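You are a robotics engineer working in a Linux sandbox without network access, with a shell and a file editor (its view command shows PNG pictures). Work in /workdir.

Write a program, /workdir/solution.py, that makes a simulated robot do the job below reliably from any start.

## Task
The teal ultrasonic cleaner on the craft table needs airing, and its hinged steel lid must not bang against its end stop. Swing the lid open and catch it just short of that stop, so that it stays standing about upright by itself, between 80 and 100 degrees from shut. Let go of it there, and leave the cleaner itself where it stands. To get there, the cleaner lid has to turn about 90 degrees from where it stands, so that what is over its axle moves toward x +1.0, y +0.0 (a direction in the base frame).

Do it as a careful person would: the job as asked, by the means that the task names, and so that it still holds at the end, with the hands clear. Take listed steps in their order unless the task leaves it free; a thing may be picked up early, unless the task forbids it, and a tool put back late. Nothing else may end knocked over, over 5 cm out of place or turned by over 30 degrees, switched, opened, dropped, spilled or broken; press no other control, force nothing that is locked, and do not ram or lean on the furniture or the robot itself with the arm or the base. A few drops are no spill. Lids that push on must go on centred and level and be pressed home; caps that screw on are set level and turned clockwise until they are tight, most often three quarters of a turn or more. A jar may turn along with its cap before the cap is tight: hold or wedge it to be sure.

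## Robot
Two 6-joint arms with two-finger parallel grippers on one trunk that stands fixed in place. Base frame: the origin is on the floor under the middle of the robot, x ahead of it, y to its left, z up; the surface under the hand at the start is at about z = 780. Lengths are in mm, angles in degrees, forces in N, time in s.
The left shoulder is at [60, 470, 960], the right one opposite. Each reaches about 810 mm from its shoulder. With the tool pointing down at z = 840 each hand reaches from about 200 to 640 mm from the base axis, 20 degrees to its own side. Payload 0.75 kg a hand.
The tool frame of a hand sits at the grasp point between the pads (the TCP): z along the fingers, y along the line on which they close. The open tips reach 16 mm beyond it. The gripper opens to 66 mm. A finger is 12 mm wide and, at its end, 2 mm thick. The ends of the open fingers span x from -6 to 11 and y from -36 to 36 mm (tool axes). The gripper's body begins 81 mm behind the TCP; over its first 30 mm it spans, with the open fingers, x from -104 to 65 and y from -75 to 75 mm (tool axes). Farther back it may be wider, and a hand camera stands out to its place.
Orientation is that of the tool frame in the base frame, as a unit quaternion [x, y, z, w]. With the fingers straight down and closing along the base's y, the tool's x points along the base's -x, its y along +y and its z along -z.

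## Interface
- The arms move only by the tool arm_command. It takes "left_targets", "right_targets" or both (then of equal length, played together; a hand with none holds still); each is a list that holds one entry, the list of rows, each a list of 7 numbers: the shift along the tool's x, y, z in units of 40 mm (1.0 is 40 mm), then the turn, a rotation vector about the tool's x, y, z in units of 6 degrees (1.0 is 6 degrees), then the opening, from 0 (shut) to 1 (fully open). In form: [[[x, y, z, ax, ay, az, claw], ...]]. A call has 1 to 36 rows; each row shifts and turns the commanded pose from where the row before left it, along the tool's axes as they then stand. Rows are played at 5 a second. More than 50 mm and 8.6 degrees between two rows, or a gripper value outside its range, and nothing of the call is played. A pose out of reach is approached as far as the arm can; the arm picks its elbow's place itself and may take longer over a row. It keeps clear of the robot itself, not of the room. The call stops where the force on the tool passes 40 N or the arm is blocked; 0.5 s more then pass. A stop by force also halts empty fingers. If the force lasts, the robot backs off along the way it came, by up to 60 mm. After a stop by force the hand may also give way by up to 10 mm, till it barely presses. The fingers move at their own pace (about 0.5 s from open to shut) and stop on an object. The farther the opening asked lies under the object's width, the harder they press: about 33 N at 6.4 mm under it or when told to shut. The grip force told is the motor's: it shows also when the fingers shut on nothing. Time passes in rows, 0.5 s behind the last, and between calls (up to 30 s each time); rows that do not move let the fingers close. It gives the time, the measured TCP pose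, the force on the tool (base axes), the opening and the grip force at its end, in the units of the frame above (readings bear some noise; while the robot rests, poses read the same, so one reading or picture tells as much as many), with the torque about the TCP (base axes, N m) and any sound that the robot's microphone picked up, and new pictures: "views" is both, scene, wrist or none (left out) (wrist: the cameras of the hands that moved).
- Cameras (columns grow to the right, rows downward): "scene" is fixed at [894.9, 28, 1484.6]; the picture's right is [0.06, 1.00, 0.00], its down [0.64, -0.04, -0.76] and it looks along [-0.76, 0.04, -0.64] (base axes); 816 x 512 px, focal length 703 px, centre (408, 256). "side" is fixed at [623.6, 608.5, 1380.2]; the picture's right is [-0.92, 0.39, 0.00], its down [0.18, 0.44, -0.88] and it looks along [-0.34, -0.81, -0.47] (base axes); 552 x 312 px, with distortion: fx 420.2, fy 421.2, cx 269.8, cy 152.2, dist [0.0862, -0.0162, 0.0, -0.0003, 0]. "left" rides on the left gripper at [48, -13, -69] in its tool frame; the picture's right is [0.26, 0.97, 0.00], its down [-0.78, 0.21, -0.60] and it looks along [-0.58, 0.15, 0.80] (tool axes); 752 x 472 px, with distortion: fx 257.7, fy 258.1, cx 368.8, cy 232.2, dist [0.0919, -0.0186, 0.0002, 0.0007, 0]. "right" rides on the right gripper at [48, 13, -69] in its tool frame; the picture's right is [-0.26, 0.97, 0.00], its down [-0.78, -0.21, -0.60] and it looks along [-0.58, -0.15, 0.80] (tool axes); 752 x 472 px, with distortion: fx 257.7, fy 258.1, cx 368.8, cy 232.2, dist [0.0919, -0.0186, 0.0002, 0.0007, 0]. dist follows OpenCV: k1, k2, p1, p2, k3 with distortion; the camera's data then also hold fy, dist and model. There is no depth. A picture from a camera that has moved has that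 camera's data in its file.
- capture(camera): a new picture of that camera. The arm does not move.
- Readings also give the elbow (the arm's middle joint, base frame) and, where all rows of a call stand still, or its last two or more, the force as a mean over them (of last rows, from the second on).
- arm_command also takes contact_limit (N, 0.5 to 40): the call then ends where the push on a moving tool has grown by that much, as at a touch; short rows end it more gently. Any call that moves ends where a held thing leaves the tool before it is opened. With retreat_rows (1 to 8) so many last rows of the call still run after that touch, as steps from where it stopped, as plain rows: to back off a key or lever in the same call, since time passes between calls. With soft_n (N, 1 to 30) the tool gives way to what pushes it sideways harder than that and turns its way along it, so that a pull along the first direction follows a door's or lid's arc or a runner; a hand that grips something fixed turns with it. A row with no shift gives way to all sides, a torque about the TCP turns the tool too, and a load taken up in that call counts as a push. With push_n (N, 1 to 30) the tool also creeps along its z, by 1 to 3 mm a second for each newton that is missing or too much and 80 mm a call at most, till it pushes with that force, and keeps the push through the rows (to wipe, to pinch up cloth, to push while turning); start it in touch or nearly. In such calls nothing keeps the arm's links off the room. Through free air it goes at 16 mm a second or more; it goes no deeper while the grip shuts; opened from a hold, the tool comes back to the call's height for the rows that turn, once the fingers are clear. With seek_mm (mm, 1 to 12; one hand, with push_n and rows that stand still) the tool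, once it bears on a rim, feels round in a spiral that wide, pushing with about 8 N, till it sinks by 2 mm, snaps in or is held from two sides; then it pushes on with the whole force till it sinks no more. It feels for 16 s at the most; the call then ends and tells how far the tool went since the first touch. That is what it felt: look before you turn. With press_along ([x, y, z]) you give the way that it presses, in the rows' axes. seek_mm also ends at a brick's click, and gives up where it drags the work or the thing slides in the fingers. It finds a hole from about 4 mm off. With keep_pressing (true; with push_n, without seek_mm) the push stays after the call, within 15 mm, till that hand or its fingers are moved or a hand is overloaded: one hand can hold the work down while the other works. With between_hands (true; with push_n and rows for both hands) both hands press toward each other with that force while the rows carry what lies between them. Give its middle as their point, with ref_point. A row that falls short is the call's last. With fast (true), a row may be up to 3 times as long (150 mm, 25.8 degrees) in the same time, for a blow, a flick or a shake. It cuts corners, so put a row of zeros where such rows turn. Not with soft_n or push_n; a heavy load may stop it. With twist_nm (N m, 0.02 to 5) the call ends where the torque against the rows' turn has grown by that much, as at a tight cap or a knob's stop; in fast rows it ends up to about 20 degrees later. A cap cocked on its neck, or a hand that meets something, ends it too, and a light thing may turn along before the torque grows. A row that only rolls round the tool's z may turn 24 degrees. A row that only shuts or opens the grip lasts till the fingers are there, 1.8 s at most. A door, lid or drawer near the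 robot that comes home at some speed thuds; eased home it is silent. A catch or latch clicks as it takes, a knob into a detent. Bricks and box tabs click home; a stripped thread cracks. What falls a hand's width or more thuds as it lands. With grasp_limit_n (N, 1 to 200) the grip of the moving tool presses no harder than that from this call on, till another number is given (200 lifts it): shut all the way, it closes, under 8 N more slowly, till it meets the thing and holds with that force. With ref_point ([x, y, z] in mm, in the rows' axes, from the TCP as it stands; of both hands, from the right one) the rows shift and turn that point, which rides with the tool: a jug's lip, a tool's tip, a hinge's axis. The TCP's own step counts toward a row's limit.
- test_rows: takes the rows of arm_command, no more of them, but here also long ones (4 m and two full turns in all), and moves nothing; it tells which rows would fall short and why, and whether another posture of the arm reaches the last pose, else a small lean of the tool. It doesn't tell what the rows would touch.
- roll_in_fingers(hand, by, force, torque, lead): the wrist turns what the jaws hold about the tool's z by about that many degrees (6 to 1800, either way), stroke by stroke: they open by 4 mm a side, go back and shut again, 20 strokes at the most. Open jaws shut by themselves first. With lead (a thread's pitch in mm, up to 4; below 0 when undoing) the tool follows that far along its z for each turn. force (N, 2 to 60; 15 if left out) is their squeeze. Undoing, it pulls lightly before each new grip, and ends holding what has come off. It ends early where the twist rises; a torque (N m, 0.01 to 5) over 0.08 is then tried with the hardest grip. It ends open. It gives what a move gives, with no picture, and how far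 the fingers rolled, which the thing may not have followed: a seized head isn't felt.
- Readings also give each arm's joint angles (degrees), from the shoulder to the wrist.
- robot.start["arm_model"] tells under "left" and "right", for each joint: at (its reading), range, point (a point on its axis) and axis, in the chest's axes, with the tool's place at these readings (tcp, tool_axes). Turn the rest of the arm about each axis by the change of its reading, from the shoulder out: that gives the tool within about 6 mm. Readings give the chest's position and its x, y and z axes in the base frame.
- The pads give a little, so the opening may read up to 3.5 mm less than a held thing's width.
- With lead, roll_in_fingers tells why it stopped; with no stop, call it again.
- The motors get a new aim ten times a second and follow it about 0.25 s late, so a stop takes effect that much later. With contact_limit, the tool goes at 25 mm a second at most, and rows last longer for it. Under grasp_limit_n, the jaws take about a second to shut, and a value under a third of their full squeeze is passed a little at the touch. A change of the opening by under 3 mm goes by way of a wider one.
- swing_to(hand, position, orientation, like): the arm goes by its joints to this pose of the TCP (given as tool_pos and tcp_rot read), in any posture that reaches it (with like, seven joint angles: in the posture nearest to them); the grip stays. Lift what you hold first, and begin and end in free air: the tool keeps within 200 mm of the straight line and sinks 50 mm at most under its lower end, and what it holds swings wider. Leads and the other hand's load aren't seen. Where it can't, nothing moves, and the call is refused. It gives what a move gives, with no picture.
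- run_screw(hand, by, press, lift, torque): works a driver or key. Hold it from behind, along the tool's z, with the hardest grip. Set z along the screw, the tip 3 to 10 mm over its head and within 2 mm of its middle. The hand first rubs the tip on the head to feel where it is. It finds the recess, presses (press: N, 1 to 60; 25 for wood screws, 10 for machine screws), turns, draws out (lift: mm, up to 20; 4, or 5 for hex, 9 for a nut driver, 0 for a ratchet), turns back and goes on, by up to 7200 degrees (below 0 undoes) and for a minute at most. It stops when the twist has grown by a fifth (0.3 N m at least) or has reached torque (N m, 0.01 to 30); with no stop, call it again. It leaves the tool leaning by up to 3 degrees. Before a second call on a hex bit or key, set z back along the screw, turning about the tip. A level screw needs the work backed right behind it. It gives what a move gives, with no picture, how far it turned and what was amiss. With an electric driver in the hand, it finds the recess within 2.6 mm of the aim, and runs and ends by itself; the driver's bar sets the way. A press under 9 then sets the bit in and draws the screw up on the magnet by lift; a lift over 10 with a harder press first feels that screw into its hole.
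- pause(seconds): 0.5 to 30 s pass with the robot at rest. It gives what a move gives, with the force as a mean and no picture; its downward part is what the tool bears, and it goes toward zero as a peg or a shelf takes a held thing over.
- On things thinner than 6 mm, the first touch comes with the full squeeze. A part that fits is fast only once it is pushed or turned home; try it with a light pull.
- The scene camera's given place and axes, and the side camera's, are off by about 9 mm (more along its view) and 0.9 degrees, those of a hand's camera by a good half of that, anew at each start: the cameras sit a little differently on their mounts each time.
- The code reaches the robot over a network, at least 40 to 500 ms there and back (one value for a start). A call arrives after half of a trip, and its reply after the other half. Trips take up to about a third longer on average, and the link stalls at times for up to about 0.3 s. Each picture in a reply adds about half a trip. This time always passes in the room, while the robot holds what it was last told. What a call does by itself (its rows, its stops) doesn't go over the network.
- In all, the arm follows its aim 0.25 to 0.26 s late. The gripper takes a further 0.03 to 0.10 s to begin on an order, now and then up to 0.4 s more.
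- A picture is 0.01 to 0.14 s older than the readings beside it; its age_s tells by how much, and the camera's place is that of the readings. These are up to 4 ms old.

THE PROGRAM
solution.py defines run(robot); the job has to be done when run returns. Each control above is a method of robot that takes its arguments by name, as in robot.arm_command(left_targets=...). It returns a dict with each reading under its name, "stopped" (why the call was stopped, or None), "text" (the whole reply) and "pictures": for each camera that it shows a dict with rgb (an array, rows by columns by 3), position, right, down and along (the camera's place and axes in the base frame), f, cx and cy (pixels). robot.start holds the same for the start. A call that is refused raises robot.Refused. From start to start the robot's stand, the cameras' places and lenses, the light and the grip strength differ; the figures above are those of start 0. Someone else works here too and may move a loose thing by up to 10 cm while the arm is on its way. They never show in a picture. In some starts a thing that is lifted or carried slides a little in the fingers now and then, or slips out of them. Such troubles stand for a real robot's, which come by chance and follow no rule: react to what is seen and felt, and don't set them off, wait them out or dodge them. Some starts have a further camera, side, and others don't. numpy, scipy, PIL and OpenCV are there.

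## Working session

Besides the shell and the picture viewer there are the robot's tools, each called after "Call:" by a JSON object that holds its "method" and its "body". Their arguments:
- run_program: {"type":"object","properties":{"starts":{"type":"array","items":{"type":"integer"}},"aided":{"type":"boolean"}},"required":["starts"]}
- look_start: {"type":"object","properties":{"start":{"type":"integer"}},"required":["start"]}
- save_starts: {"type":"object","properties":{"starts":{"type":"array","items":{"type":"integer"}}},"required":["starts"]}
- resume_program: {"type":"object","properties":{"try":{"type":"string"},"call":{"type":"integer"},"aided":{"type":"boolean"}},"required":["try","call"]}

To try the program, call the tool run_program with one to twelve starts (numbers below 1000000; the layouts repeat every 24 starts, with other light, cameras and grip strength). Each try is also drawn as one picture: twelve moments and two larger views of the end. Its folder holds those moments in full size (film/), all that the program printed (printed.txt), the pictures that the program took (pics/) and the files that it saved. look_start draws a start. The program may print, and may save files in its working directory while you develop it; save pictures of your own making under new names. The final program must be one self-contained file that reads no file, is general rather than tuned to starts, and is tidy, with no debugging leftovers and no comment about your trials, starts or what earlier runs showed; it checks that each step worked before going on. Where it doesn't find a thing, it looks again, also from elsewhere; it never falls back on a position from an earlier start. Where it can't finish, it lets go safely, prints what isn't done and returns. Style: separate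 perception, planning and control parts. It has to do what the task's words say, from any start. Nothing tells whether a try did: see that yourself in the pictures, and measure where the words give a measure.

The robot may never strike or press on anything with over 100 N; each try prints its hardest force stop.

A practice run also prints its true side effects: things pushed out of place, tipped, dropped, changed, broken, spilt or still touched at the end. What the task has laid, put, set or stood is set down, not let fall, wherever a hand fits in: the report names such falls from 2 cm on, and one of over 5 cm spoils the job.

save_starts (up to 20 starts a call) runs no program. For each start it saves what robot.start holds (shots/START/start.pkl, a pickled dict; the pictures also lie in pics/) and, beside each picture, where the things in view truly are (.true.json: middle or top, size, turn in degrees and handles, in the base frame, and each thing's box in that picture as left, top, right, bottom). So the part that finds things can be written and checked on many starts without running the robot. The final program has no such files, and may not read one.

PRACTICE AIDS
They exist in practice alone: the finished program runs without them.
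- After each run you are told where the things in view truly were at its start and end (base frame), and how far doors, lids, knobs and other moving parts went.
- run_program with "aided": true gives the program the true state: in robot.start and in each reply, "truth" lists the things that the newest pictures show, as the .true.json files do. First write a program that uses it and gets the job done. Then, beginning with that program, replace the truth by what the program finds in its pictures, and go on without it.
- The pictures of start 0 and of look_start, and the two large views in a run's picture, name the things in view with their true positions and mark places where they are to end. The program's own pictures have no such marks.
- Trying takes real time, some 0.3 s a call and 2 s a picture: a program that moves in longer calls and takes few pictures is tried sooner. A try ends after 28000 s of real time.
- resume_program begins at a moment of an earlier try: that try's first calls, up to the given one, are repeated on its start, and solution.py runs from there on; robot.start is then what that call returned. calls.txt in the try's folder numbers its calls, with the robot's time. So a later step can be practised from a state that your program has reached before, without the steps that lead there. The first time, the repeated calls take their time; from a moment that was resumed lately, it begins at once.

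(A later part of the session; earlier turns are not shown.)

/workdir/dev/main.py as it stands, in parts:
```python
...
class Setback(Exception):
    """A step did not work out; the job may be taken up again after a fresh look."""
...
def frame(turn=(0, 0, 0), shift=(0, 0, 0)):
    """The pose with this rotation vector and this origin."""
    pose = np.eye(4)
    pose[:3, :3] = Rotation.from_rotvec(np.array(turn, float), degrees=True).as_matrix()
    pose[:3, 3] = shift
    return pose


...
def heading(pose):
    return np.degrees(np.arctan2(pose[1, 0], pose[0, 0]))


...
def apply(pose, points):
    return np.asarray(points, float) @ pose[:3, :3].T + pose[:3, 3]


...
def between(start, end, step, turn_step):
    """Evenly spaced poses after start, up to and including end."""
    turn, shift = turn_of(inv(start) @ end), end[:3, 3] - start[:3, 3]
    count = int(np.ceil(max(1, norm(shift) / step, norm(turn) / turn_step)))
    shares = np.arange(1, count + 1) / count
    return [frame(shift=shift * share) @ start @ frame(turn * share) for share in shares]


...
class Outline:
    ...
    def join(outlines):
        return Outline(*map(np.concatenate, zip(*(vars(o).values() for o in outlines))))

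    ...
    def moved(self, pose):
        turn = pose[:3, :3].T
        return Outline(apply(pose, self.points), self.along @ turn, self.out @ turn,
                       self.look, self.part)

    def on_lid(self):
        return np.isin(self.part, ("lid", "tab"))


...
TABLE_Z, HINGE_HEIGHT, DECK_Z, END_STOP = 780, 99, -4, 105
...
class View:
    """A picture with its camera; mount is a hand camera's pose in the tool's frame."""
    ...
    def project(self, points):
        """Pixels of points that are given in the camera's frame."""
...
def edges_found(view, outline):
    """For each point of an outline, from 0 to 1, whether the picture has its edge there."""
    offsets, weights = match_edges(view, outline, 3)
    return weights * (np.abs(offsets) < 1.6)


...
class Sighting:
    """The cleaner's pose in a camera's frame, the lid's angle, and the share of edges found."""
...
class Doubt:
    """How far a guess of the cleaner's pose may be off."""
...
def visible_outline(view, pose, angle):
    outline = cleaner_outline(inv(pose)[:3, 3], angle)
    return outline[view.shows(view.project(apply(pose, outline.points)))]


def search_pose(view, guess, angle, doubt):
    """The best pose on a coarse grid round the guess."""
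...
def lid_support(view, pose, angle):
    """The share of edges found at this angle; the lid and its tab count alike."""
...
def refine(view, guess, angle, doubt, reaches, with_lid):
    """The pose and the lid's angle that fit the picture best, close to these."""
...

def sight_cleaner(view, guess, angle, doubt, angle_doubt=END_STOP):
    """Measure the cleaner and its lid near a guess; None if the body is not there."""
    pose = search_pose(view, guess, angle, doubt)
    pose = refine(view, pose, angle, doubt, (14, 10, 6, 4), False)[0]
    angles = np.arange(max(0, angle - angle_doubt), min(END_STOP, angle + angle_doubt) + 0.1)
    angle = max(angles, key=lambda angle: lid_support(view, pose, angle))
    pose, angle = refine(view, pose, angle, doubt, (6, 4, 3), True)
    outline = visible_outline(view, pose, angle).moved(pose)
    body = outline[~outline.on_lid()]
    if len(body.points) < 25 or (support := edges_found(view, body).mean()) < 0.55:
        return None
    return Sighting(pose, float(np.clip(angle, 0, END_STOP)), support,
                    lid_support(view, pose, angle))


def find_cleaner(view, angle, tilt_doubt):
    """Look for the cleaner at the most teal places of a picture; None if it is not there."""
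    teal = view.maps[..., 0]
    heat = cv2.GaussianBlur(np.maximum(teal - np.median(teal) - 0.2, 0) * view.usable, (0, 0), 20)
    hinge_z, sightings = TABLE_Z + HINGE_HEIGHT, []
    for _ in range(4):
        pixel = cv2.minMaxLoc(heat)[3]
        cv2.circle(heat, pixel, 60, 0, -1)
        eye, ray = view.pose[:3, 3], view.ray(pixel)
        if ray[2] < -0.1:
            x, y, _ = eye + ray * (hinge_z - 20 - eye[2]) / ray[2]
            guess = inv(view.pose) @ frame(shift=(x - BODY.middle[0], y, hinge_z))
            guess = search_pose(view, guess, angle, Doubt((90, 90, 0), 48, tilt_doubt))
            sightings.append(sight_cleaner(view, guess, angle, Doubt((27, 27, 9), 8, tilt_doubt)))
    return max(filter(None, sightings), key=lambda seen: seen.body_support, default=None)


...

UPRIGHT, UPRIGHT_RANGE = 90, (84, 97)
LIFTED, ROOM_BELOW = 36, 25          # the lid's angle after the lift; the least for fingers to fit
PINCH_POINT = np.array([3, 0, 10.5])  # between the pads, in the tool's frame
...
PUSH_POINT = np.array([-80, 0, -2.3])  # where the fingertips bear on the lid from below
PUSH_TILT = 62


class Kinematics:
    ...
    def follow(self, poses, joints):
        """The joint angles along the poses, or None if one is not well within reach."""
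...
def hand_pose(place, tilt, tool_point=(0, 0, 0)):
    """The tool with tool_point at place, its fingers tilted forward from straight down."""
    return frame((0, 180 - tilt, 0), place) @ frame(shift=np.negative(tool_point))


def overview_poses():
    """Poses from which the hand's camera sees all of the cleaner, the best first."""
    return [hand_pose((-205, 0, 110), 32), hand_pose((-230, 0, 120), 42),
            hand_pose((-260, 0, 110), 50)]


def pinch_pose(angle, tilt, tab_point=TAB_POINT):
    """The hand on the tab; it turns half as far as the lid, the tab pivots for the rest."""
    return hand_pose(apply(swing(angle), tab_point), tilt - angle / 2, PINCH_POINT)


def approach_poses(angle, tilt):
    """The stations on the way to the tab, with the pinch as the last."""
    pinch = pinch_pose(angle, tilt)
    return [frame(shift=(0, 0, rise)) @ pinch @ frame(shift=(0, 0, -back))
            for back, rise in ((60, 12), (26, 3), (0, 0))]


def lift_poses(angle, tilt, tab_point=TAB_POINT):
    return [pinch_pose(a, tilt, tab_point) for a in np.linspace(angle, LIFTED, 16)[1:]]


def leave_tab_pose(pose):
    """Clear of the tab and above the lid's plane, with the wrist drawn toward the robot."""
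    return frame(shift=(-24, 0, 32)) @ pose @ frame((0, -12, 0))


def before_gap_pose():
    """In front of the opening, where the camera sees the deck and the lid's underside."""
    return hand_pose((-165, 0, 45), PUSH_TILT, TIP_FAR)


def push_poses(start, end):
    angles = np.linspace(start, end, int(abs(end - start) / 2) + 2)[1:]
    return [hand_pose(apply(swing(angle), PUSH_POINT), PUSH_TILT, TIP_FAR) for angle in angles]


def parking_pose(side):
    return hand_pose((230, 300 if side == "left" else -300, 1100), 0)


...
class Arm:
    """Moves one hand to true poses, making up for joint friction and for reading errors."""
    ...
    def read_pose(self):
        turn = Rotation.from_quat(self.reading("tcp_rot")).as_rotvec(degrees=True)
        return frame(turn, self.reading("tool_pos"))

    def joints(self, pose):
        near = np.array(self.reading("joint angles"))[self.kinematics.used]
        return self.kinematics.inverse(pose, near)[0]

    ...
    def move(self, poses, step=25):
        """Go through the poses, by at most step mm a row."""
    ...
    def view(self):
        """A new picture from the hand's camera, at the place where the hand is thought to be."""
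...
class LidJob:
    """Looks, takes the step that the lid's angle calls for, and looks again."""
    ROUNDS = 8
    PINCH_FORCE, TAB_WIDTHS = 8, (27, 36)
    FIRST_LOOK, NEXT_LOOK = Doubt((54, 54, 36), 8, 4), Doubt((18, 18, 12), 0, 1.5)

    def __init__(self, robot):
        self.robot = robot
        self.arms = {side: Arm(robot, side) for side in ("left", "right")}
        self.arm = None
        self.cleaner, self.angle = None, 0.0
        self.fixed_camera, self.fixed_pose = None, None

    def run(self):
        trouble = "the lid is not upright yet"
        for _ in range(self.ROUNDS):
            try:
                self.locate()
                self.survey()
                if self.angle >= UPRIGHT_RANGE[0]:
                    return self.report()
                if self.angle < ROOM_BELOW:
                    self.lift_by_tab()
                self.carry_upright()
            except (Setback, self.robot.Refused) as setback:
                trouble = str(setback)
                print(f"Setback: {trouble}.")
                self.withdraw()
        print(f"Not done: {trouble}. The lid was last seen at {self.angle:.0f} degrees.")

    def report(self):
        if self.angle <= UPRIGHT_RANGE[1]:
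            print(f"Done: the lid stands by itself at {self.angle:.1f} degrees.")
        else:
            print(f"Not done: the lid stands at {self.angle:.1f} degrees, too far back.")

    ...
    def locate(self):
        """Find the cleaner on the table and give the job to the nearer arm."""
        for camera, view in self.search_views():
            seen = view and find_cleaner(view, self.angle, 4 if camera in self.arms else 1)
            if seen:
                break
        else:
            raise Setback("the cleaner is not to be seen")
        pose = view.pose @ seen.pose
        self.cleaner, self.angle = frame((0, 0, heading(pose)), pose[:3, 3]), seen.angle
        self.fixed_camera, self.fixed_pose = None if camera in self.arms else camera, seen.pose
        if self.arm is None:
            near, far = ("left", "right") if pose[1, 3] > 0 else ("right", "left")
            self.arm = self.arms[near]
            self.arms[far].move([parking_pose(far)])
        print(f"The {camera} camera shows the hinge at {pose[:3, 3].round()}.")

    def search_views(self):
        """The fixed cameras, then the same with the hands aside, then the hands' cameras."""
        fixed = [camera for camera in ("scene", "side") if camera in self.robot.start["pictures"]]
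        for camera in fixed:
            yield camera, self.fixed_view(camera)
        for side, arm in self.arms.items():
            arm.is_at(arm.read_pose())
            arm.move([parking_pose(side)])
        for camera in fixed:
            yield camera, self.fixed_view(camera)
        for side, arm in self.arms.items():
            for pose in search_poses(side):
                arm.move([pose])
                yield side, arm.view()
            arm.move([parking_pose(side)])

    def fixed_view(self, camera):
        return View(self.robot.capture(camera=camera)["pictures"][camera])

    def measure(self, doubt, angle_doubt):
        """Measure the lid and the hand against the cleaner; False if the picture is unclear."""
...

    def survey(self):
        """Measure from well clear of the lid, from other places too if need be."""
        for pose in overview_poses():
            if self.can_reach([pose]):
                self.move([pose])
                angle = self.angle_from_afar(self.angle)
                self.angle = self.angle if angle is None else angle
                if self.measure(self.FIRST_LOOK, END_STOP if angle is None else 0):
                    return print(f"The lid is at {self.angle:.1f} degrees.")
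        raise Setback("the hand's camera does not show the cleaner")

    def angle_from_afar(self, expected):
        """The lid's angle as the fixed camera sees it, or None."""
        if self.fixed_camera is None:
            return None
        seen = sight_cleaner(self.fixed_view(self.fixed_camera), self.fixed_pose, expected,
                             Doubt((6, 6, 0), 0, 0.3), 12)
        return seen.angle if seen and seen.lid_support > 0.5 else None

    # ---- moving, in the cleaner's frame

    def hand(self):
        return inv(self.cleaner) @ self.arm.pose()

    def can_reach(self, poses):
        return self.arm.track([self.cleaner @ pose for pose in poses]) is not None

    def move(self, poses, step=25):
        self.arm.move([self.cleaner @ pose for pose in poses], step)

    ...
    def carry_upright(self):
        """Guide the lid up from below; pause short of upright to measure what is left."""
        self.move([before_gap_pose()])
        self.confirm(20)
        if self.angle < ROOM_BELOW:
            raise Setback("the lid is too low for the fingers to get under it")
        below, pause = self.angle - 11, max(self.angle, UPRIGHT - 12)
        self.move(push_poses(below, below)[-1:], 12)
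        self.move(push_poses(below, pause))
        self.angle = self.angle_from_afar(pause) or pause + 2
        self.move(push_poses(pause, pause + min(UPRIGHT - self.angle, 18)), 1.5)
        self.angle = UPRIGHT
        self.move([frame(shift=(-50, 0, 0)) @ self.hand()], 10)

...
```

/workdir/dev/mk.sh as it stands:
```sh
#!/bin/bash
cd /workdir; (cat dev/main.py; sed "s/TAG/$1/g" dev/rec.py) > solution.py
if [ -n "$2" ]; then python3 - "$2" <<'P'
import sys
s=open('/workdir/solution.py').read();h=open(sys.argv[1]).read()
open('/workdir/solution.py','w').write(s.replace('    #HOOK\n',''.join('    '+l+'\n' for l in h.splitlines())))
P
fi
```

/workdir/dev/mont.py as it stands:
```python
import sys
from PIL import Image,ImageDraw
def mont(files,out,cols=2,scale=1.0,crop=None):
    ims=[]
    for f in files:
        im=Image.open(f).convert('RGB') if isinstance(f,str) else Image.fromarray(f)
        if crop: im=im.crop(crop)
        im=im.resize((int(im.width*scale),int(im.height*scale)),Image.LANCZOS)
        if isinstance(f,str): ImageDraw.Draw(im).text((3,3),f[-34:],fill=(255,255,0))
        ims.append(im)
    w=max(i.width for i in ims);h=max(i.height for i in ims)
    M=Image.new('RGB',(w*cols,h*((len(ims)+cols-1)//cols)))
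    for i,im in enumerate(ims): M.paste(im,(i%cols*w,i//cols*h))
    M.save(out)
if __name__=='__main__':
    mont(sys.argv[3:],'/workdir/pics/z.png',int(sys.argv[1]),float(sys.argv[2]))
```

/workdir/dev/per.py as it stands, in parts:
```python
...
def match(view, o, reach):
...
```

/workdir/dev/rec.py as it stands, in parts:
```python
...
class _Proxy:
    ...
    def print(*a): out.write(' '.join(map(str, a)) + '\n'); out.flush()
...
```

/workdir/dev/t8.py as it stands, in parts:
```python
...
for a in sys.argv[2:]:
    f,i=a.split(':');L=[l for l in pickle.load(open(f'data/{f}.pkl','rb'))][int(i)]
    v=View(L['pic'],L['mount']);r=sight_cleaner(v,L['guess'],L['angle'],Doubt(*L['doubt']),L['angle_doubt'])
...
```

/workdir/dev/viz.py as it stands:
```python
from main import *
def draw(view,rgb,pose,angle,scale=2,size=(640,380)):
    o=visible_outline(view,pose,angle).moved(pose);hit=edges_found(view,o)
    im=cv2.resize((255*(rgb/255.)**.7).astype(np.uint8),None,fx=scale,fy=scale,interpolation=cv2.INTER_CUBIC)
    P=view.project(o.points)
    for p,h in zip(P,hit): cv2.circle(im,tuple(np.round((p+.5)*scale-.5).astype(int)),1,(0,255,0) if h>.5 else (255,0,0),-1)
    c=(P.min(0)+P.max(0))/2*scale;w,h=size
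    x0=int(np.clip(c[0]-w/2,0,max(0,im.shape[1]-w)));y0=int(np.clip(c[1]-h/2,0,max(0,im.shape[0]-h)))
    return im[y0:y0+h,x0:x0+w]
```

```bash
cd /workdir && python3 - <<'P'
s=open('dev/main.py').read()
def rep(a,b):
    global s
    assert s.count(a)==1,a
    s=s.replace(a,b)
def span(a,b,new):
    global s
    i=s.index(a);j=s.index(b,i);s=s[:i]+new+s[j:]
span('def sight_cleaner','def find_cleaner','''def likely_angles(view, pose, angles):
    """The three angles, a few degrees apart, at which most of the lid's edges are found."""
    picked = []
    for angle in sorted(angles, key=lambda angle: -lid_support(view, pose, angle)):
        if all(abs(angle - other) > 3 for other in picked):
            picked.append(angle)
    return picked[:3]


def sight_cleaner(view, guess, angle, doubt, angle_doubt=END_STOP):
    """Measure the cleaner and its lid near a guess; None if the body is not there."""
    pose = search_pose(view, guess, angle, doubt)
    pose = refine(view, pose, angle, doubt, (14, 10, 6, 4), False)[0]
    angles = np.arange(max(0, angle - angle_doubt), min(END_STOP, angle + angle_doubt) + 0.1)
    fits = [refine(view, pose, angle, doubt, (6, 4, 3), True)
            for angle in likely_angles(view, pose, angles)]
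    pose, angle = max(fits, key=lambda fit: lid_support(view, *fit))
    outline = visible_outline(view, pose, angle).moved(pose)
    body = outline[~outline.on_lid()]
    if len(body.points) < 25 or (support := edges_found(view, body).mean()) < 0.5:
        return None
    return Sighting(pose, float(np.clip(angle, 0, END_STOP)), support,
                    lid_support(view, pose, angle))


''')
rep('''UPRIGHT, UPRIGHT_RANGE = 90, (84, 97)
''','''UPRIGHT, NEAR_ENOUGH, FARTHEST = 90, 84, 100
''')
span('def overview_poses','def pinch_pose','''def overview_poses(angle):
    """Poses from which the hand's camera sees all of the cleaner, the best first."""
    low = [hand_pose((-205, 0, 110), 32), hand_pose((-230, 0, 120), 42)]
    high = [hand_pose((-165, 0, 205), 14), hand_pose((-190, 0, 180), 28)]
    return low + high if angle < 50 else high + low


''')
rep("if self.angle >= UPRIGHT_RANGE[0]:","if self.angle >= NEAR_ENOUGH:")
rep("if self.angle <= UPRIGHT_RANGE[1]:","if self.angle <= FARTHEST:")
span('        pose = view.pose @ seen.pose\n        self.cleaner, self.angle','    def search_views','''        pose = view.pose @ seen.pose
        print(f"The {camera} camera shows the cleaner's hinge at {pose[:3, 3].round()}.")
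        self.cleaner = frame((0, 0, heading(pose)), pose[:3, 3])
        self.fixed_camera, self.fixed_pose = None if camera in self.arms else camera, seen.pose
        if self.arm is None or abs(pose[1, 3]) > 40:
            near, far = ("left", "right") if pose[1, 3] > 0 else ("right", "left")
            self.arm = self.arms[near]
            self.arms[far].move([parking_pose(far)])

''')
span('    def survey(self):','    # ---- moving, in','''    def survey(self):
        """Measure from well clear of the lid, from other places too if need be."""
        for pose in overview_poses(self.angle):
            if self.can_reach([pose]):
                self.move([pose])
                known = self.measure_from_afar(END_STOP)
                if self.measure(self.FIRST_LOOK, 2 if known else END_STOP):
                    return print(f"The lid is at {self.angle:.1f} degrees.")
        raise Setback("the hand's camera does not show the cleaner")

    def measure_from_afar(self, angle_doubt):
        """Measure the lid's angle with the fixed camera; False if the picture is unclear."""
        seen = self.fixed_camera and sight_cleaner(
            self.fixed_view(self.fixed_camera), self.fixed_pose, self.angle, self.FIXED_LOOK,
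            angle_doubt)
        if not seen or seen.lid_support < 0.5:
            return False
        self.angle = seen.angle
        return True

''')
rep('''    FIRST_LOOK, NEXT_LOOK = Doubt((54, 54, 36), 8, 4), Doubt((18, 18, 12), 0, 1.5)
''','''    FIRST_LOOK, NEXT_LOOK = Doubt((54, 54, 36), 8, 4), Doubt((18, 18, 12), 0, 1.5)
    FIXED_LOOK = Doubt((6, 6, 0), 0, 0.7)
''')
rep('''        self.angle = self.angle_from_afar(pause) or pause + 2
        self.move(push_poses(pause, pause + min(UPRIGHT - self.angle, 18)), 1.5)
''','''        self.angle = pause + 1
        self.measure_from_afar(12)
        self.move(push_poses(pause, min(pause + UPRIGHT - self.angle, FARTHEST - 4)), 1.5)
''')
open('dev/main.py','w').write(s)
P
cat > dev/reach.py <<'P'
import sys,pickle;sys.path.insert(0,'dev')
from main import *
st=pickle.load(open('shots/0/start.pkl','rb'))
class R: start=st
arm=Arm(R,'left')
def ok(ps,C,j0=None):
    path=[arm.read_pose()]
    for p in ps: path+=between(path[-1],C@p,25,6)
    return arm.kinematics.follow(path[1:],arm.joints(path[0])) is not None
for yaw in (-20,0,20):
  print('yaw',yaw)
  for x in (425,475,525,575,625):
    row=[]
    for y in (-40,0,50,150):
        C=frame((0,0,yaw),(x,y,879));ov=overview_poses(0)
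        o=''.join('o' if ok([p],C) else '-' for p in ov)
        first=[p for p in ov if ok([p],C)][:1]
        t=''.join('t' if ok(first+(q:=approach_poses(0,t)+lift_poses(0,t))+[leave_tab_pose(q[-1])],C) else '-' for t in (50,58,66,74))
        p='P' if ok(first+[before_gap_pose()]+push_poses(24,92),C) else '-'
        row.append(f'{o} {t} {p}')
    print(x,' | '.join(row))
P
python3 dev/reach.py; dev/mk.sh d && python3 -c "import solution"
```

```text
yaw -20
425 oooo tttt P | oooo tttt P | oooo tttt P | oooo tttt P
475 oooo tttt P | oooo tttt P | oooo tttt P | oooo tttt P
525 oo-o tttt P | oooo tttt P | oooo tttt P | oooo tttt P
575 oo-o tttt P | oooo tttt P | oooo tttt P | oooo tttt P
625 oo-o -ttt P | oo-o tttt P | oooo tttt P | oooo tttt P
yaw 0
425 oo-o tttt P | oooo tttt P | oooo tttt P | oooo tttt P
475 oo-o tttt P | oo-o tttt P | oooo tttt P | oooo tttt P
525 oo-- -ttt P | oo-o tttt P | oooo tttt P | oooo tttt P
575 oo-- ---t - | oo-o -ttt P | oo-o tttt P | oooo tttt P
625 -o-- ---- - | oo-- --tt - | oo-o tttt P | oooo tttt P
yaw 20
425 ---- ---- - | ---- tttt P | oo-o tttt P | oooo tttt P
475 ---- ---- - | ---- ---- - | oo-- tttt P | oooo tttt P
525 ---- ---- - | ---- ---- - | oo-- tttt P | oooo tttt P
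575 ---- ---- - | ---- ---- - | ---- --tt P | oooo tttt P
625 ---- ---- - | ---- ---- - | ---- ---- - | oo-o tttt P
```

```bash
cd /workdir && python3 - <<'P'
s=open('dev/main.py').read()
def rep(a,b):
    global s
    assert s.count(a)==1,a
    s=s.replace(a,b)
rep('''        if self.arm is None or abs(pose[1, 3]) > 40:
            near, far = ("left", "right") if pose[1, 3] > 0 else ("right", "left")
''','''        wrist_y = apply(self.cleaner, WRIST_PLACE)[1]
        if self.arm is None or abs(wrist_y) > 30:
            near, far = ("left", "right") if wrist_y > 0 else ("right", "left")
''')
rep('''PUSH_TILT = 62
''','''PUSH_TILT = 62
WRIST_PLACE = (-250, 0, 150)          # about where the wrist is while the hand works
''')
rep("high = [hand_pose((-165, 0, 205), 14), hand_pose((-190, 0, 180), 28)]","high = [hand_pose((-175, 0, 195), 22), hand_pose((-200, 0, 175), 34)]")
open('dev/main.py','w').write(s)
P
python3 dev/reach.py | sed -n 7,12p; dev/mk.sh d && python3 -c "import solution"
cat > dev/sm.py <<'P'
import sys,glob,re,os
for f in sorted(glob.glob(f'data/{sys.argv[1]}_*.txt'),key=os.path.getmtime):
    out=[];prev=None
    for l in open(f):
        m=re.match(r'\s*([\d.]+) (\w+)\s+true (\S+) (\[.*?\]|None) (\S+) ?(?:seen (\S+) sup (\S+) (\S+) d (\[.*?\]) (\[.*?\]))?(?: pinch (\[.*?\]))?',l)
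        if m:
            t,cam,tr,c,yaw,seen,b,li,d,r,p=m.groups()
            if seen is None:
                if cam not in('scene','side') or prev!=t: out.append(f'{cam[0]}:-')
            elif not(prev==t and cam=='scene' and out and out[-1].startswith('s:'+tr)):
                x=f'{cam[0]}:{tr}/{seen}({b[-2:] if b!="1.00" else 99},{li[-2:]})'
                if p:
                    v=[float(a) for a in p.strip('[]').split()]
                    if max(map(abs,v))<9: x+=str(v).replace(' ','')
                out.append(x)
            prev=t
        elif l.startswith('  grip'): out.append('G'+l.split()[3])
        elif l.startswith('    '): out.append('='+''.join(l.split()).replace('.0,',','))
        elif l.startswith(('Setback','Done','Not','HOOK')): out.append('<'+l.strip()+'>')
    print(f[5:-4],' '.join(out).replace('-0.0','0'),'\n')
P
```

```text
yaw 0
425 oo-o tttt P | oooo tttt P | oooo tttt P | oooo tttt P
475 oo-o tttt P | oooo tttt P | oooo tttt P | oooo tttt P
525 oo-o -ttt P | oooo tttt P | oooo tttt P | oooo tttt P
575 oo-- ---t - | oo-o -ttt P | oooo tttt P | oooo tttt P
625 -o-- ---- - | oo-o --tt - | oo-o tttt P | oooo tttt P
```

Call:
{"method": "run_program", "body": {"starts": [4,5,6,7,8,9], "aided": true}}

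```text
start 4: the program ran to its end; ended at 138 s after 112 calls; force stops 0; side effects: none; picture: runs/010_start4/film.png
truly, at the start (base frame, mm): cleaner lid middle [469.0, 0.0, 879.0], turned to -0.0 degrees (shut 0.0, open 105.0); cleaner start key middle [401.0, -50.0, 875.0], slid to -0.0 (shut 0.0, open 2.0); ultrasonic cleaner middle [456.0, 0.0, 827.0], turned -90.0 degrees; blue bead jar lid middle [300.0, -410.0, 837.0], turned -90.0 degrees; ultrasonic cleaner cord middle [567.0, -55.0, 800.0]; brass bead bangle middle [525.0, -230.0, 783.0], turned -90.0 degrees; blue bead jar middle [300.0, -410.0, 810.0], turned -90.0 degrees; bead dish middle [450.0, -370.0, 796.0], turned -90.0 degrees
truly, at the end (base frame, mm): cleaner lid middle [525.0, -3.0, 935.0], turned to 91.5 degrees (shut 0.0, open 105.0); cleaner start key middle [399.0, -50.0, 875.0], slid to -0.0 (shut 0.0, open 2.0); ultrasonic cleaner middle [454.0, -1.0, 827.0], turned -91.0 degrees; blue bead jar lid middle [300.0, -410.0, 837.0], turned -90.0 degrees; blue bead jar middle [300.0, -410.0, 810.0], turned -90.0 degrees; red bead jar lid middle [320.0, -530.0, 837.0], turned -90.0 degrees; ultrasonic cleaner cord middle [567.0, -56.0, 800.0]; red bead jar middle [320.0, -530.0, 810.0], turned -90.0 degrees; bead dish middle [450.0, -370.0, 796.0], turned -90.0 degrees; ultrasonic cleaner plug middle [650.0, -30.0, 801.0], turned -89.0 degrees; brass bead bangle middle [525.0, -230.0, 783.0], turned -90.0 degrees; bead box lid middle [621.0, 173.0, 805.0], turned to -0.0 degrees (shut 0.0, open 170.0); red bead box middle [621.0, 170.0, 792.0], turned -91.0 degrees
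truly, parts that move: cleaner lid turns from 0 (shut) to 105 (open) degrees: -0 at the start, -0 to 91.5 on the way, 91.5 at the end; cleaner start key slides from 0 (shut) to 2 (open) mm: -0 at the start, -0 to -0 on the way, -0 at the end; bead box lid turns from 0 (shut) to 170 (open) degrees: -0 at the start, -0 to -0 on the way, -0 at the end; bead scale tare button slides from 0 (shut) to 2 (open) mm: -0 at the start, -0 to -0 on the way, -0 at the end

start 5: the program ran to its end; ended at 52 s after 29 calls; force stops 0; side effects: none; picture: runs/010_start5/film.png
truly, at the start (base frame, mm): cleaner lid middle [469.0, -50.0, 879.0], turned to -0.0 degrees (shut 0.0, open 105.0); cleaner start key middle [401.0, -100.0, 875.0], slid to -0.0 (shut 0.0, open 2.0); ultrasonic cleaner middle [456.0, -50.0, 827.0], turned -90.0 degrees; blue bead jar lid middle [300.0, -460.0, 837.0], turned -90.0 degrees; brass bead bangle middle [525.0, -280.0, 783.0], turned -90.0 degrees; ultrasonic cleaner cord middle [567.0, -105.0, 800.0]; blue bead jar middle [300.0, -460.0, 810.0], turned -90.0 degrees; bead dish middle [450.0, -420.0, 796.0], turned -90.0 degrees; bead scale tare button middle [604.0, -325.0, 799.0], slid to -0.0 (shut 0.0, open 2.0); ultrasonic cleaner plug middle [650.0, -80.0, 801.0], turned -89.0 degrees
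truly, at the end (base frame, mm): cleaner lid middle [525.0, -50.0, 935.0], turned to 89.6 degrees (shut 0.0, open 105.0); cleaner start key middle [401.0, -100.0, 875.0], slid to -0.0 (shut 0.0, open 2.0); ultrasonic cleaner middle [456.0, -50.0, 827.0], turned -90.0 degrees; ultrasonic cleaner cord middle [567.0, -105.0, 800.0]; ultrasonic cleaner plug middle [650.0, -80.0, 801.0], turned -89.0 degrees; brass bead bangle middle [525.0, -280.0, 783.0], turned -90.0 degrees; bead box lid middle [621.0, 123.0, 805.0], turned to -0.0 degrees (shut 0.0, open 170.0); red bead box middle [621.0, 120.0, 792.0], turned -91.0 degrees
truly, parts that move: cleaner lid turns from 0 (shut) to 105 (open) degrees: -0 at the start, -0 to 89.6 on the way, 89.6 at the end; cleaner start key slides from 0 (shut) to 2 (open) mm: -0 at the start, -0 to -0 on the way, -0 at the end; bead scale tare button slides from 0 (shut) to 2 (open) mm: -0 at the start, -0 to -0 on the way, -0 at the end; bead box lid turns from 0 (shut) to 170 (open) degrees: -0 at the start, -0 to -0 on the way, -0 at the end

start 6: the program ran to its end; ended at 56 s after 34 calls; force stops 0; side effects: none; picture: runs/010_start6/film.png
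truly, at the start (base frame, mm): cleaner lid middle [469.0, 0.0, 879.0], turned to -0.0 degrees (shut 0.0, open 105.0); cleaner start key middle [401.0, -50.0, 875.0], slid to -0.0 (shut 0.0, open 2.0); ultrasonic cleaner middle [456.0, 0.0, 827.0], turned -90.0 degrees; blue bead jar lid middle [300.0, -410.0, 837.0], turned -90.0 degrees; blue bead jar middle [300.0, -410.0, 810.0], turned -90.0 degrees; brass bead bangle middle [525.0, -230.0, 783.0], turned -90.0 degrees; bead dish middle [450.0, -370.0, 796.0], turned -90.0 degrees; ultrasonic cleaner cord middle [567.0, -55.0, 800.0]
truly, at the end (base frame, mm): cleaner lid middle [526.0, 1.0, 935.0], turned to 90.7 degrees (shut 0.0, open 105.0); cleaner start key middle [401.0, -50.0, 875.0], slid to -0.0 (shut 0.0, open 2.0); ultrasonic cleaner middle [455.0, 0.0, 827.0], turned -89.0 degrees; ultrasonic cleaner cord middle [566.0, -54.0, 800.0]; ultrasonic cleaner plug middle [650.0, -30.0, 801.0], turned -89.0 degrees; brass bead bangle middle [525.0, -230.0, 783.0], turned -90.0 degrees; bead box lid middle [621.0, 173.0, 805.0], turned to -0.0 degrees (shut 0.0, open 170.0); red bead box middle [621.0, 170.0, 792.0], turned -91.0 degrees
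truly, parts that move: cleaner lid turns from 0 (shut) to 105 (open) degrees: -0 at the start, -0 to 90.7 on the way, 90.7 at the end; cleaner start key slides from 0 (shut) to 2 (open) mm: -0 at the start, -0 to -0 on the way, -0 at the end; bead box lid turns from 0 (shut) to 170 (open) degrees: -0 at the start, -0 to -0 on the way, -0 at the end; bead scale tare button slides from 0 (shut) to 2 (open) mm: -0 at the start, -0 to -0 on the way, -0 at the end

start 7: the program ran to its end; ended at 70 s after 43 calls; force stops 0; side effects: none; picture: runs/010_start7/film.png
truly, at the start (base frame, mm): cleaner lid middle [469.0, -50.0, 879.0], turned to -0.0 degrees (shut 0.0, open 105.0); cleaner start key middle [401.0, -100.0, 875.0], slid to -0.0 (shut 0.0, open 2.0); ultrasonic cleaner middle [456.0, -50.0, 827.0], turned -90.0 degrees; blue bead jar lid middle [300.0, -460.0, 837.0], turned -90.0 degrees; brass bead bangle middle [525.0, -280.0, 783.0], turned -90.0 degrees; blue bead jar middle [300.0, -460.0, 810.0], turned -90.0 degrees; ultrasonic cleaner cord middle [567.0, -105.0, 800.0]; bead dish middle [450.0, -420.0, 796.0], turned -90.0 degrees; bead scale tare button middle [604.0, -325.0, 799.0], slid to -0.0 (shut 0.0, open 2.0); bead box lid middle [621.0, 123.0, 805.0], turned to -0.0 degrees (shut 0.0, open 170.0)
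truly, at the end (base frame, mm): cleaner lid middle [526.0, -50.0, 935.0], turned to 90.7 degrees (shut 0.0, open 105.0); cleaner start key middle [401.0, -100.0, 875.0], slid to -0.0 (shut 0.0, open 2.0); ultrasonic cleaner middle [455.0, -50.0, 827.0], turned -90.0 degrees; ultrasonic cleaner cord middle [567.0, -104.0, 800.0]; ultrasonic cleaner plug middle [650.0, -80.0, 801.0], turned -89.0 degrees; brass bead bangle middle [525.0, -280.0, 783.0], turned -90.0 degrees; bead box lid middle [621.0, 123.0, 805.0], turned to -0.0 degrees (shut 0.0, open 170.0); red bead box middle [621.0, 120.0, 792.0], turned -91.0 degrees
truly, parts that move: cleaner lid turns from 0 (shut) to 105 (open) degrees: -0 at the start, -0 to 90.7 on the way, 90.7 at the end; cleaner start key slides from 0 (shut) to 2 (open) mm: -0 at the start, -0 to -0 on the way, -0 at the end; bead scale tare button slides from 0 (shut) to 2 (open) mm: -0 at the start, -0 to -0 on the way, -0 at the end; bead box lid turns from 0 (shut) to 170 (open) degrees: -0 at the start, -0 to -0 on the way, -0 at the end

start 8: the program ran to its end; ended at 51 s after 28 calls; force stops 0; side effects: none; picture: runs/010_start8/film.png
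truly, at the start (base frame, mm): cleaner lid middle [469.0, 0.0, 879.0], turned to -0.0 degrees (shut 0.0, open 105.0); cleaner start key middle [401.0, -50.0, 875.0], slid to -0.0 (shut 0.0, open 2.0); ultrasonic cleaner middle [456.0, 0.0, 827.0], turned -90.0 degrees; blue bead jar lid middle [300.0, -410.0, 837.0], turned -90.0 degrees; blue bead jar middle [300.0, -410.0, 810.0], turned -90.0 degrees; brass bead bangle middle [525.0, -230.0, 783.0], turned -90.0 degrees; ultrasonic cleaner cord middle [567.0, -55.0, 800.0]; bead dish middle [450.0, -370.0, 796.0], turned -90.0 degrees
truly, at the end (base frame, mm): cleaner lid middle [526.0, 0.0, 935.0], turned to 91.0 degrees (shut 0.0, open 105.0); cleaner start key middle [401.0, -50.0, 875.0], slid to -0.0 (shut 0.0, open 2.0); ultrasonic cleaner middle [456.0, 0.0, 827.0], turned -90.0 degrees; blue bead jar lid middle [300.0, -410.0, 837.0], turned -90.0 degrees; blue bead jar middle [300.0, -410.0, 810.0], turned -90.0 degrees; ultrasonic cleaner cord middle [567.0, -55.0, 800.0]; red bead jar lid middle [320.0, -530.0, 837.0], turned -90.0 degrees; red bead jar middle [320.0, -530.0, 810.0], turned -90.0 degrees; bead dish middle [450.0, -370.0, 796.0], turned -90.0 degrees; ultrasonic cleaner plug middle [650.0, -30.0, 801.0], turned -89.0 degrees; brass bead bangle middle [525.0, -230.0, 783.0], turned -90.0 degrees; bead box lid middle [621.0, 173.0, 805.0], turned to -0.0 degrees (shut 0.0, open 170.0); red bead box middle [621.0, 170.0, 792.0], turned -91.0 degrees
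truly, parts that move: cleaner lid turns from 0 (shut) to 105 (open) degrees: -0 at the start, -0 to 91 on the way, 91 at the end; cleaner start key slides from 0 (shut) to 2 (open) mm: -0 at the start, -0 to -0 on the way, -0 at the end; bead box lid turns from 0 (shut) to 170 (open) degrees: -0 at the start, -0 to -0 on the way, -0 at the end; bead scale tare button slides from 0 (shut) to 2 (open) mm: -0 at the start, -0 to -0 on the way, -0 at the end

start 9: the program ran to its end; ended at 54 s after 29 calls; force stops 0; side effects: none; picture: runs/010_start9/film.png
truly, at the start (base frame, mm): cleaner lid middle [469.0, -50.0, 879.0], turned to -0.0 degrees (shut 0.0, open 105.0); cleaner start key middle [401.0, -100.0, 875.0], slid to -0.0 (shut 0.0, open 2.0); ultrasonic cleaner middle [456.0, -50.0, 827.0], turned -90.0 degrees; ultrasonic cleaner cord middle [567.0, -105.0, 800.0]; blue bead jar lid middle [300.0, -460.0, 837.0], turned -90.0 degrees; brass bead bangle middle [525.0, -280.0, 783.0], turned -90.0 degrees; blue bead jar middle [300.0, -460.0, 810.0], turned -90.0 degrees; bead box lid middle [621.0, 123.0, 805.0], turned to -0.0 degrees (shut 0.0, open 170.0)
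truly, at the end (base frame, mm): cleaner lid middle [527.0, -50.0, 935.0], turned to 91.9 degrees (shut 0.0, open 105.0); cleaner start key middle [401.0, -100.0, 875.0], slid to -0.0 (shut 0.0, open 2.0); ultrasonic cleaner middle [456.0, -50.0, 827.0], turned -90.0 degrees; ultrasonic cleaner cord middle [567.0, -105.0, 800.0]; ultrasonic cleaner plug middle [650.0, -80.0, 801.0], turned -89.0 degrees; brass bead bangle middle [525.0, -280.0, 783.0], turned -90.0 degrees; bead box lid middle [621.0, 123.0, 805.0], turned to -0.0 degrees (shut 0.0, open 170.0); red bead box middle [621.0, 120.0, 792.0], turned -91.0 degrees
truly, parts that move: cleaner lid turns from 0 (shut) to 105 (open) degrees: -0 at the start, -0 to 91.9 on the way, 91.9 at the end; cleaner start key slides from 0 (shut) to 2 (open) mm: -0 at the start, -0 to -0 on the way, -0 at the end; bead box lid turns from 0 (shut) to 170 (open) degrees: -0 at the start, -0 to -0 on the way, -0 at the end; bead scale tare button slides from 0 (shut) to 2 (open) mm: -0 at the start, -0 to -0 on the way, -0 at the end
```

```bash
cd /workdir && python3 dev/sm.py d
```

```text
d_8666 s:0/0.0(99,78) s:0/0.0(99,77) r:0/0.0(99,58) r:0/0.1(97,71) r:0/0.1(89,77) r:0/0.2(75,80)[0,1.5,1.9] G32.2 =0[456,-50,827.0]-90.0 G66.1 =33.9[456,-50,827.0]-90.0 r:33.9/33.8(84,79) s:79.2/80.2(88,78) s:89.6/91.1(93,69) s:89.6/91.3(99,72) r:89.6/89.6(86,79) <Done: the lid stands by itself at 89.6 degrees.> 

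d_8731 s:0/0.1(99,74) s:0/0.4(99,67) r:0/0.0(99,77) r:0/0.2(94,61) r:0/0.2(91,74) r:0/0.2(69,66)[0.5,-0.1,0] G32.0 =0[456,-50,827.0]-90.0 G65.4 =33.2[456,-50,827.0]-90.0 r:33.2/33.3(88,80) s:78.8/78.5(65,67) s:91.9/91.6(88,69) s:91.9/92.1(99,76) r:91.9/91.9(86,77) <Done: the lid stands by itself at 91.9 degrees.> 

d_8490 s:0/0.4(99,77) s:0/0.1(99,72) l:0/0.0(99,68) l:0/0.3(93,80) l:0/2.4(87,51) l:0/0.2(84,53)[0,0.5,2.5] G31.8 =0.0[456,0,827.0]-90.0 G66.0 =35.6[456,0,827.0]-90.0 l:35.6/35.7(84,83) s:77.9/79.3(78,71) s:91.0/93.0(91,47) s:91.0/91.5(98,54) l:91.0/90.7(87,73) <Done: the lid stands by itself at 90.7 degrees.> 

d_6910 s:- s:0/0.2(99,65) s:0/0.2(99,65) r:0/0.0(96,67) r:0/0.1(95,69) r:0/0.1(94,72) r:0/0.1(76,65)[2.2,2.6,3.4] r:0/1.3(82,56)[-1.3,-0.2,-6.3] r:0/0.1(78,65)[1.5,-2.3,1.4] r:0/0.3(80,62)[-1.0,-0.4,-3.4] G31.8 =0.2[456,0,827.0]-90.0 G65.9 =33.8[455,0,827.0]-89.0 r:32.8/33.0(89,79) s:78.7/79.1(94,88) s:- s:90.7/91.0(96,82) s:90.7/91.1(99,83) r:90.7/90.6(86,75) <Done: the lid stands by itself at 90.6 degrees.> 

d_7439 s:0/1.2(99,64) s:0/0.5(99,65) r:0/0.0(98,68) r:0/0.2(95,70) r:0/0.1(84,75) r:0/2.8(71,38)[-0.3,1.4,-3.3] <Setback: the cleaner does not look as expected.> G65.8 =0[456,-50,827.0]-90.0 s:0/0.6(99,65) s:0/0.5(99,65) r:0/0.0(97,58) r:0/0.2(95,71) r:0/0.2(90,79) r:0/0.3(74,68)[0.7,0.4,1.1] G31.5 =0[456,-50,827.0]-90.0 G65.9 =30.0[455,-50,827.0]-90.0 r:30.0/30.1(85,82) s:78.1/78.5(93,84) s:90.7/90.9(95,83) s:90.7/91.1(99,82) r:90.7/90.4(88,73) <Done: the lid stands by itself at 90.4 degrees.> 

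d_9534 s:0/0.0(99,90) s:0/0.0(99,89) l:0/0.0(99,70) l:0/0.3(97,87) l:0/0.2(83,78) l:0/3.3(72,45)[-0.6,-1.5,-6.6] l:0/0.3(78,62)[-0.4,3.0,-0.9] l:0/2.0(75,36)[-1.4,-0.6,-2.2] <Setback: the cleaner does not look as expected.> G66.0 =0[456,0,827.0]-90.0 s:0/0.0(99,89) s:0/0.0(99,89) l:0/0.0(96,70) l:0/0.3(96,74) l:0/0.2(86,76) l:0/2.4(70,32)[-1.8,-0.5,-3.6] <Setback: the cleaner does not look as expected.> G66.0 =0[456,0,827.0]-90.0 s:0/0.0(99,89) s:0/0.0(99,89) l:0/0.0(95,72) l:0/0.2(99,76) l:0/0.2(85,76) l:0/2.4(76,32)[-2.3,-1.0,-3.9] <Setback: the cleaner does not look as expected.> G66.0 =0[456,0,827.0]-90.0 s:0/0.0(99,89) s:0/0.0(99,89) l:0/0.0(95,71) l:0/0.2(97,73) l:0/0.2(87,75) l:0/1.6(76,38)[-0.6,-1.3,-2.0] <Setback: the cleaner does not look as expected.> G66.0 =0[456,0,827.0]-90.0 s:0/0.0(99,89) s:0/0.0(99,89) l:0/0.0(96,69) l:0/0.2(96,76) l:0/0.3(79,77) l:0/1.8(76,38)[-1.1,-0.6,-2.2] <Setback: the cleaner does not look as expected.> G66.0 =0[456,0,827.0]-90.0 s:0/0.0(99,89) s:0/0.0(99,89) l:0/0.0(97,71) l:0/0.2(96,74) l:0/0.2(88,75) l:0/2.2(76,31)[0,-0.3,-0.4] <Setback: the cleaner does not look as expected.> G66.0 =0[456,0,827.0]-90.0 s:0/0.0(99,89) s:0/0.0(99,89) l:0/0.0(96,70) l:0/0.2(95,75) l:0/0.2(85,76) l:0/0.2(69,64)[1.2,2.0,-1.4] l:0/2.1(75,41)[-2.7,-0.9,-1.5] G32.1 =0.3[456,0,827.0]-90.0 G66.0 =36.2[454,-1,827.0]-91.0 l:36.2/35.5(82,68) s:79.9/80.5(99,86) s:- s:91.5/92.8(93,81) s:91.5/93.0(93,77) l:91.5/91.3(84,75) <Done: the lid stands by itself at 91.3 degrees.> 
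```

```bash
cd /workdir && cat > dev/t10.py <<'P'
import sys,pickle,glob;sys.path.insert(0,'dev')
from viz import *
from mont import mont
ims=[]
for a in sys.argv[1:]:
    f,i=a.split(':');L=[l for l in pickle.load(open(f'data/{f}.pkl','rb')) if l['mount'] is not None][int(i)]
    v=View(L['pic'],L['mount']);r=sight_cleaner(v,L['guess'],L['angle'],Doubt(*L['doubt']),L['angle_doubt'])
    pose=r.pose if r else L['guess'];print(a,L['cam'],L['true'],r and np.round((r.angle,r.body_support,r.lid_support),2))
    o=visible_outline(v,pose,r.angle).moved(pose);hit=edges_found(v,o)
    im=cv2.resize((255*(L['pic']['rgb']/255.)**.7).astype(np.uint8),None,fx=2,fy=2,interpolation=cv2.INTER_CUBIC)
    for p,h in zip(v.project(o.points),hit): cv2.circle(im,tuple(np.round((p+.5)*2-.5).astype(int)),2,(0,255,0) if h>.5 else (255,0,0),-1)
    ims.append(im[:520])
mont(ims,'pics/z.png',1,.8)
P
python3 dev/t10.py d_9534:3 d_9534:5 d_7439:3
```

```text
d_9534:3 left -0.0 [3.25 0.72 0.45]
d_9534:5 left -0.0 [1.96 0.75 0.36]
d_7439:3 right -0.0 [2.75 0.71 0.38]
```

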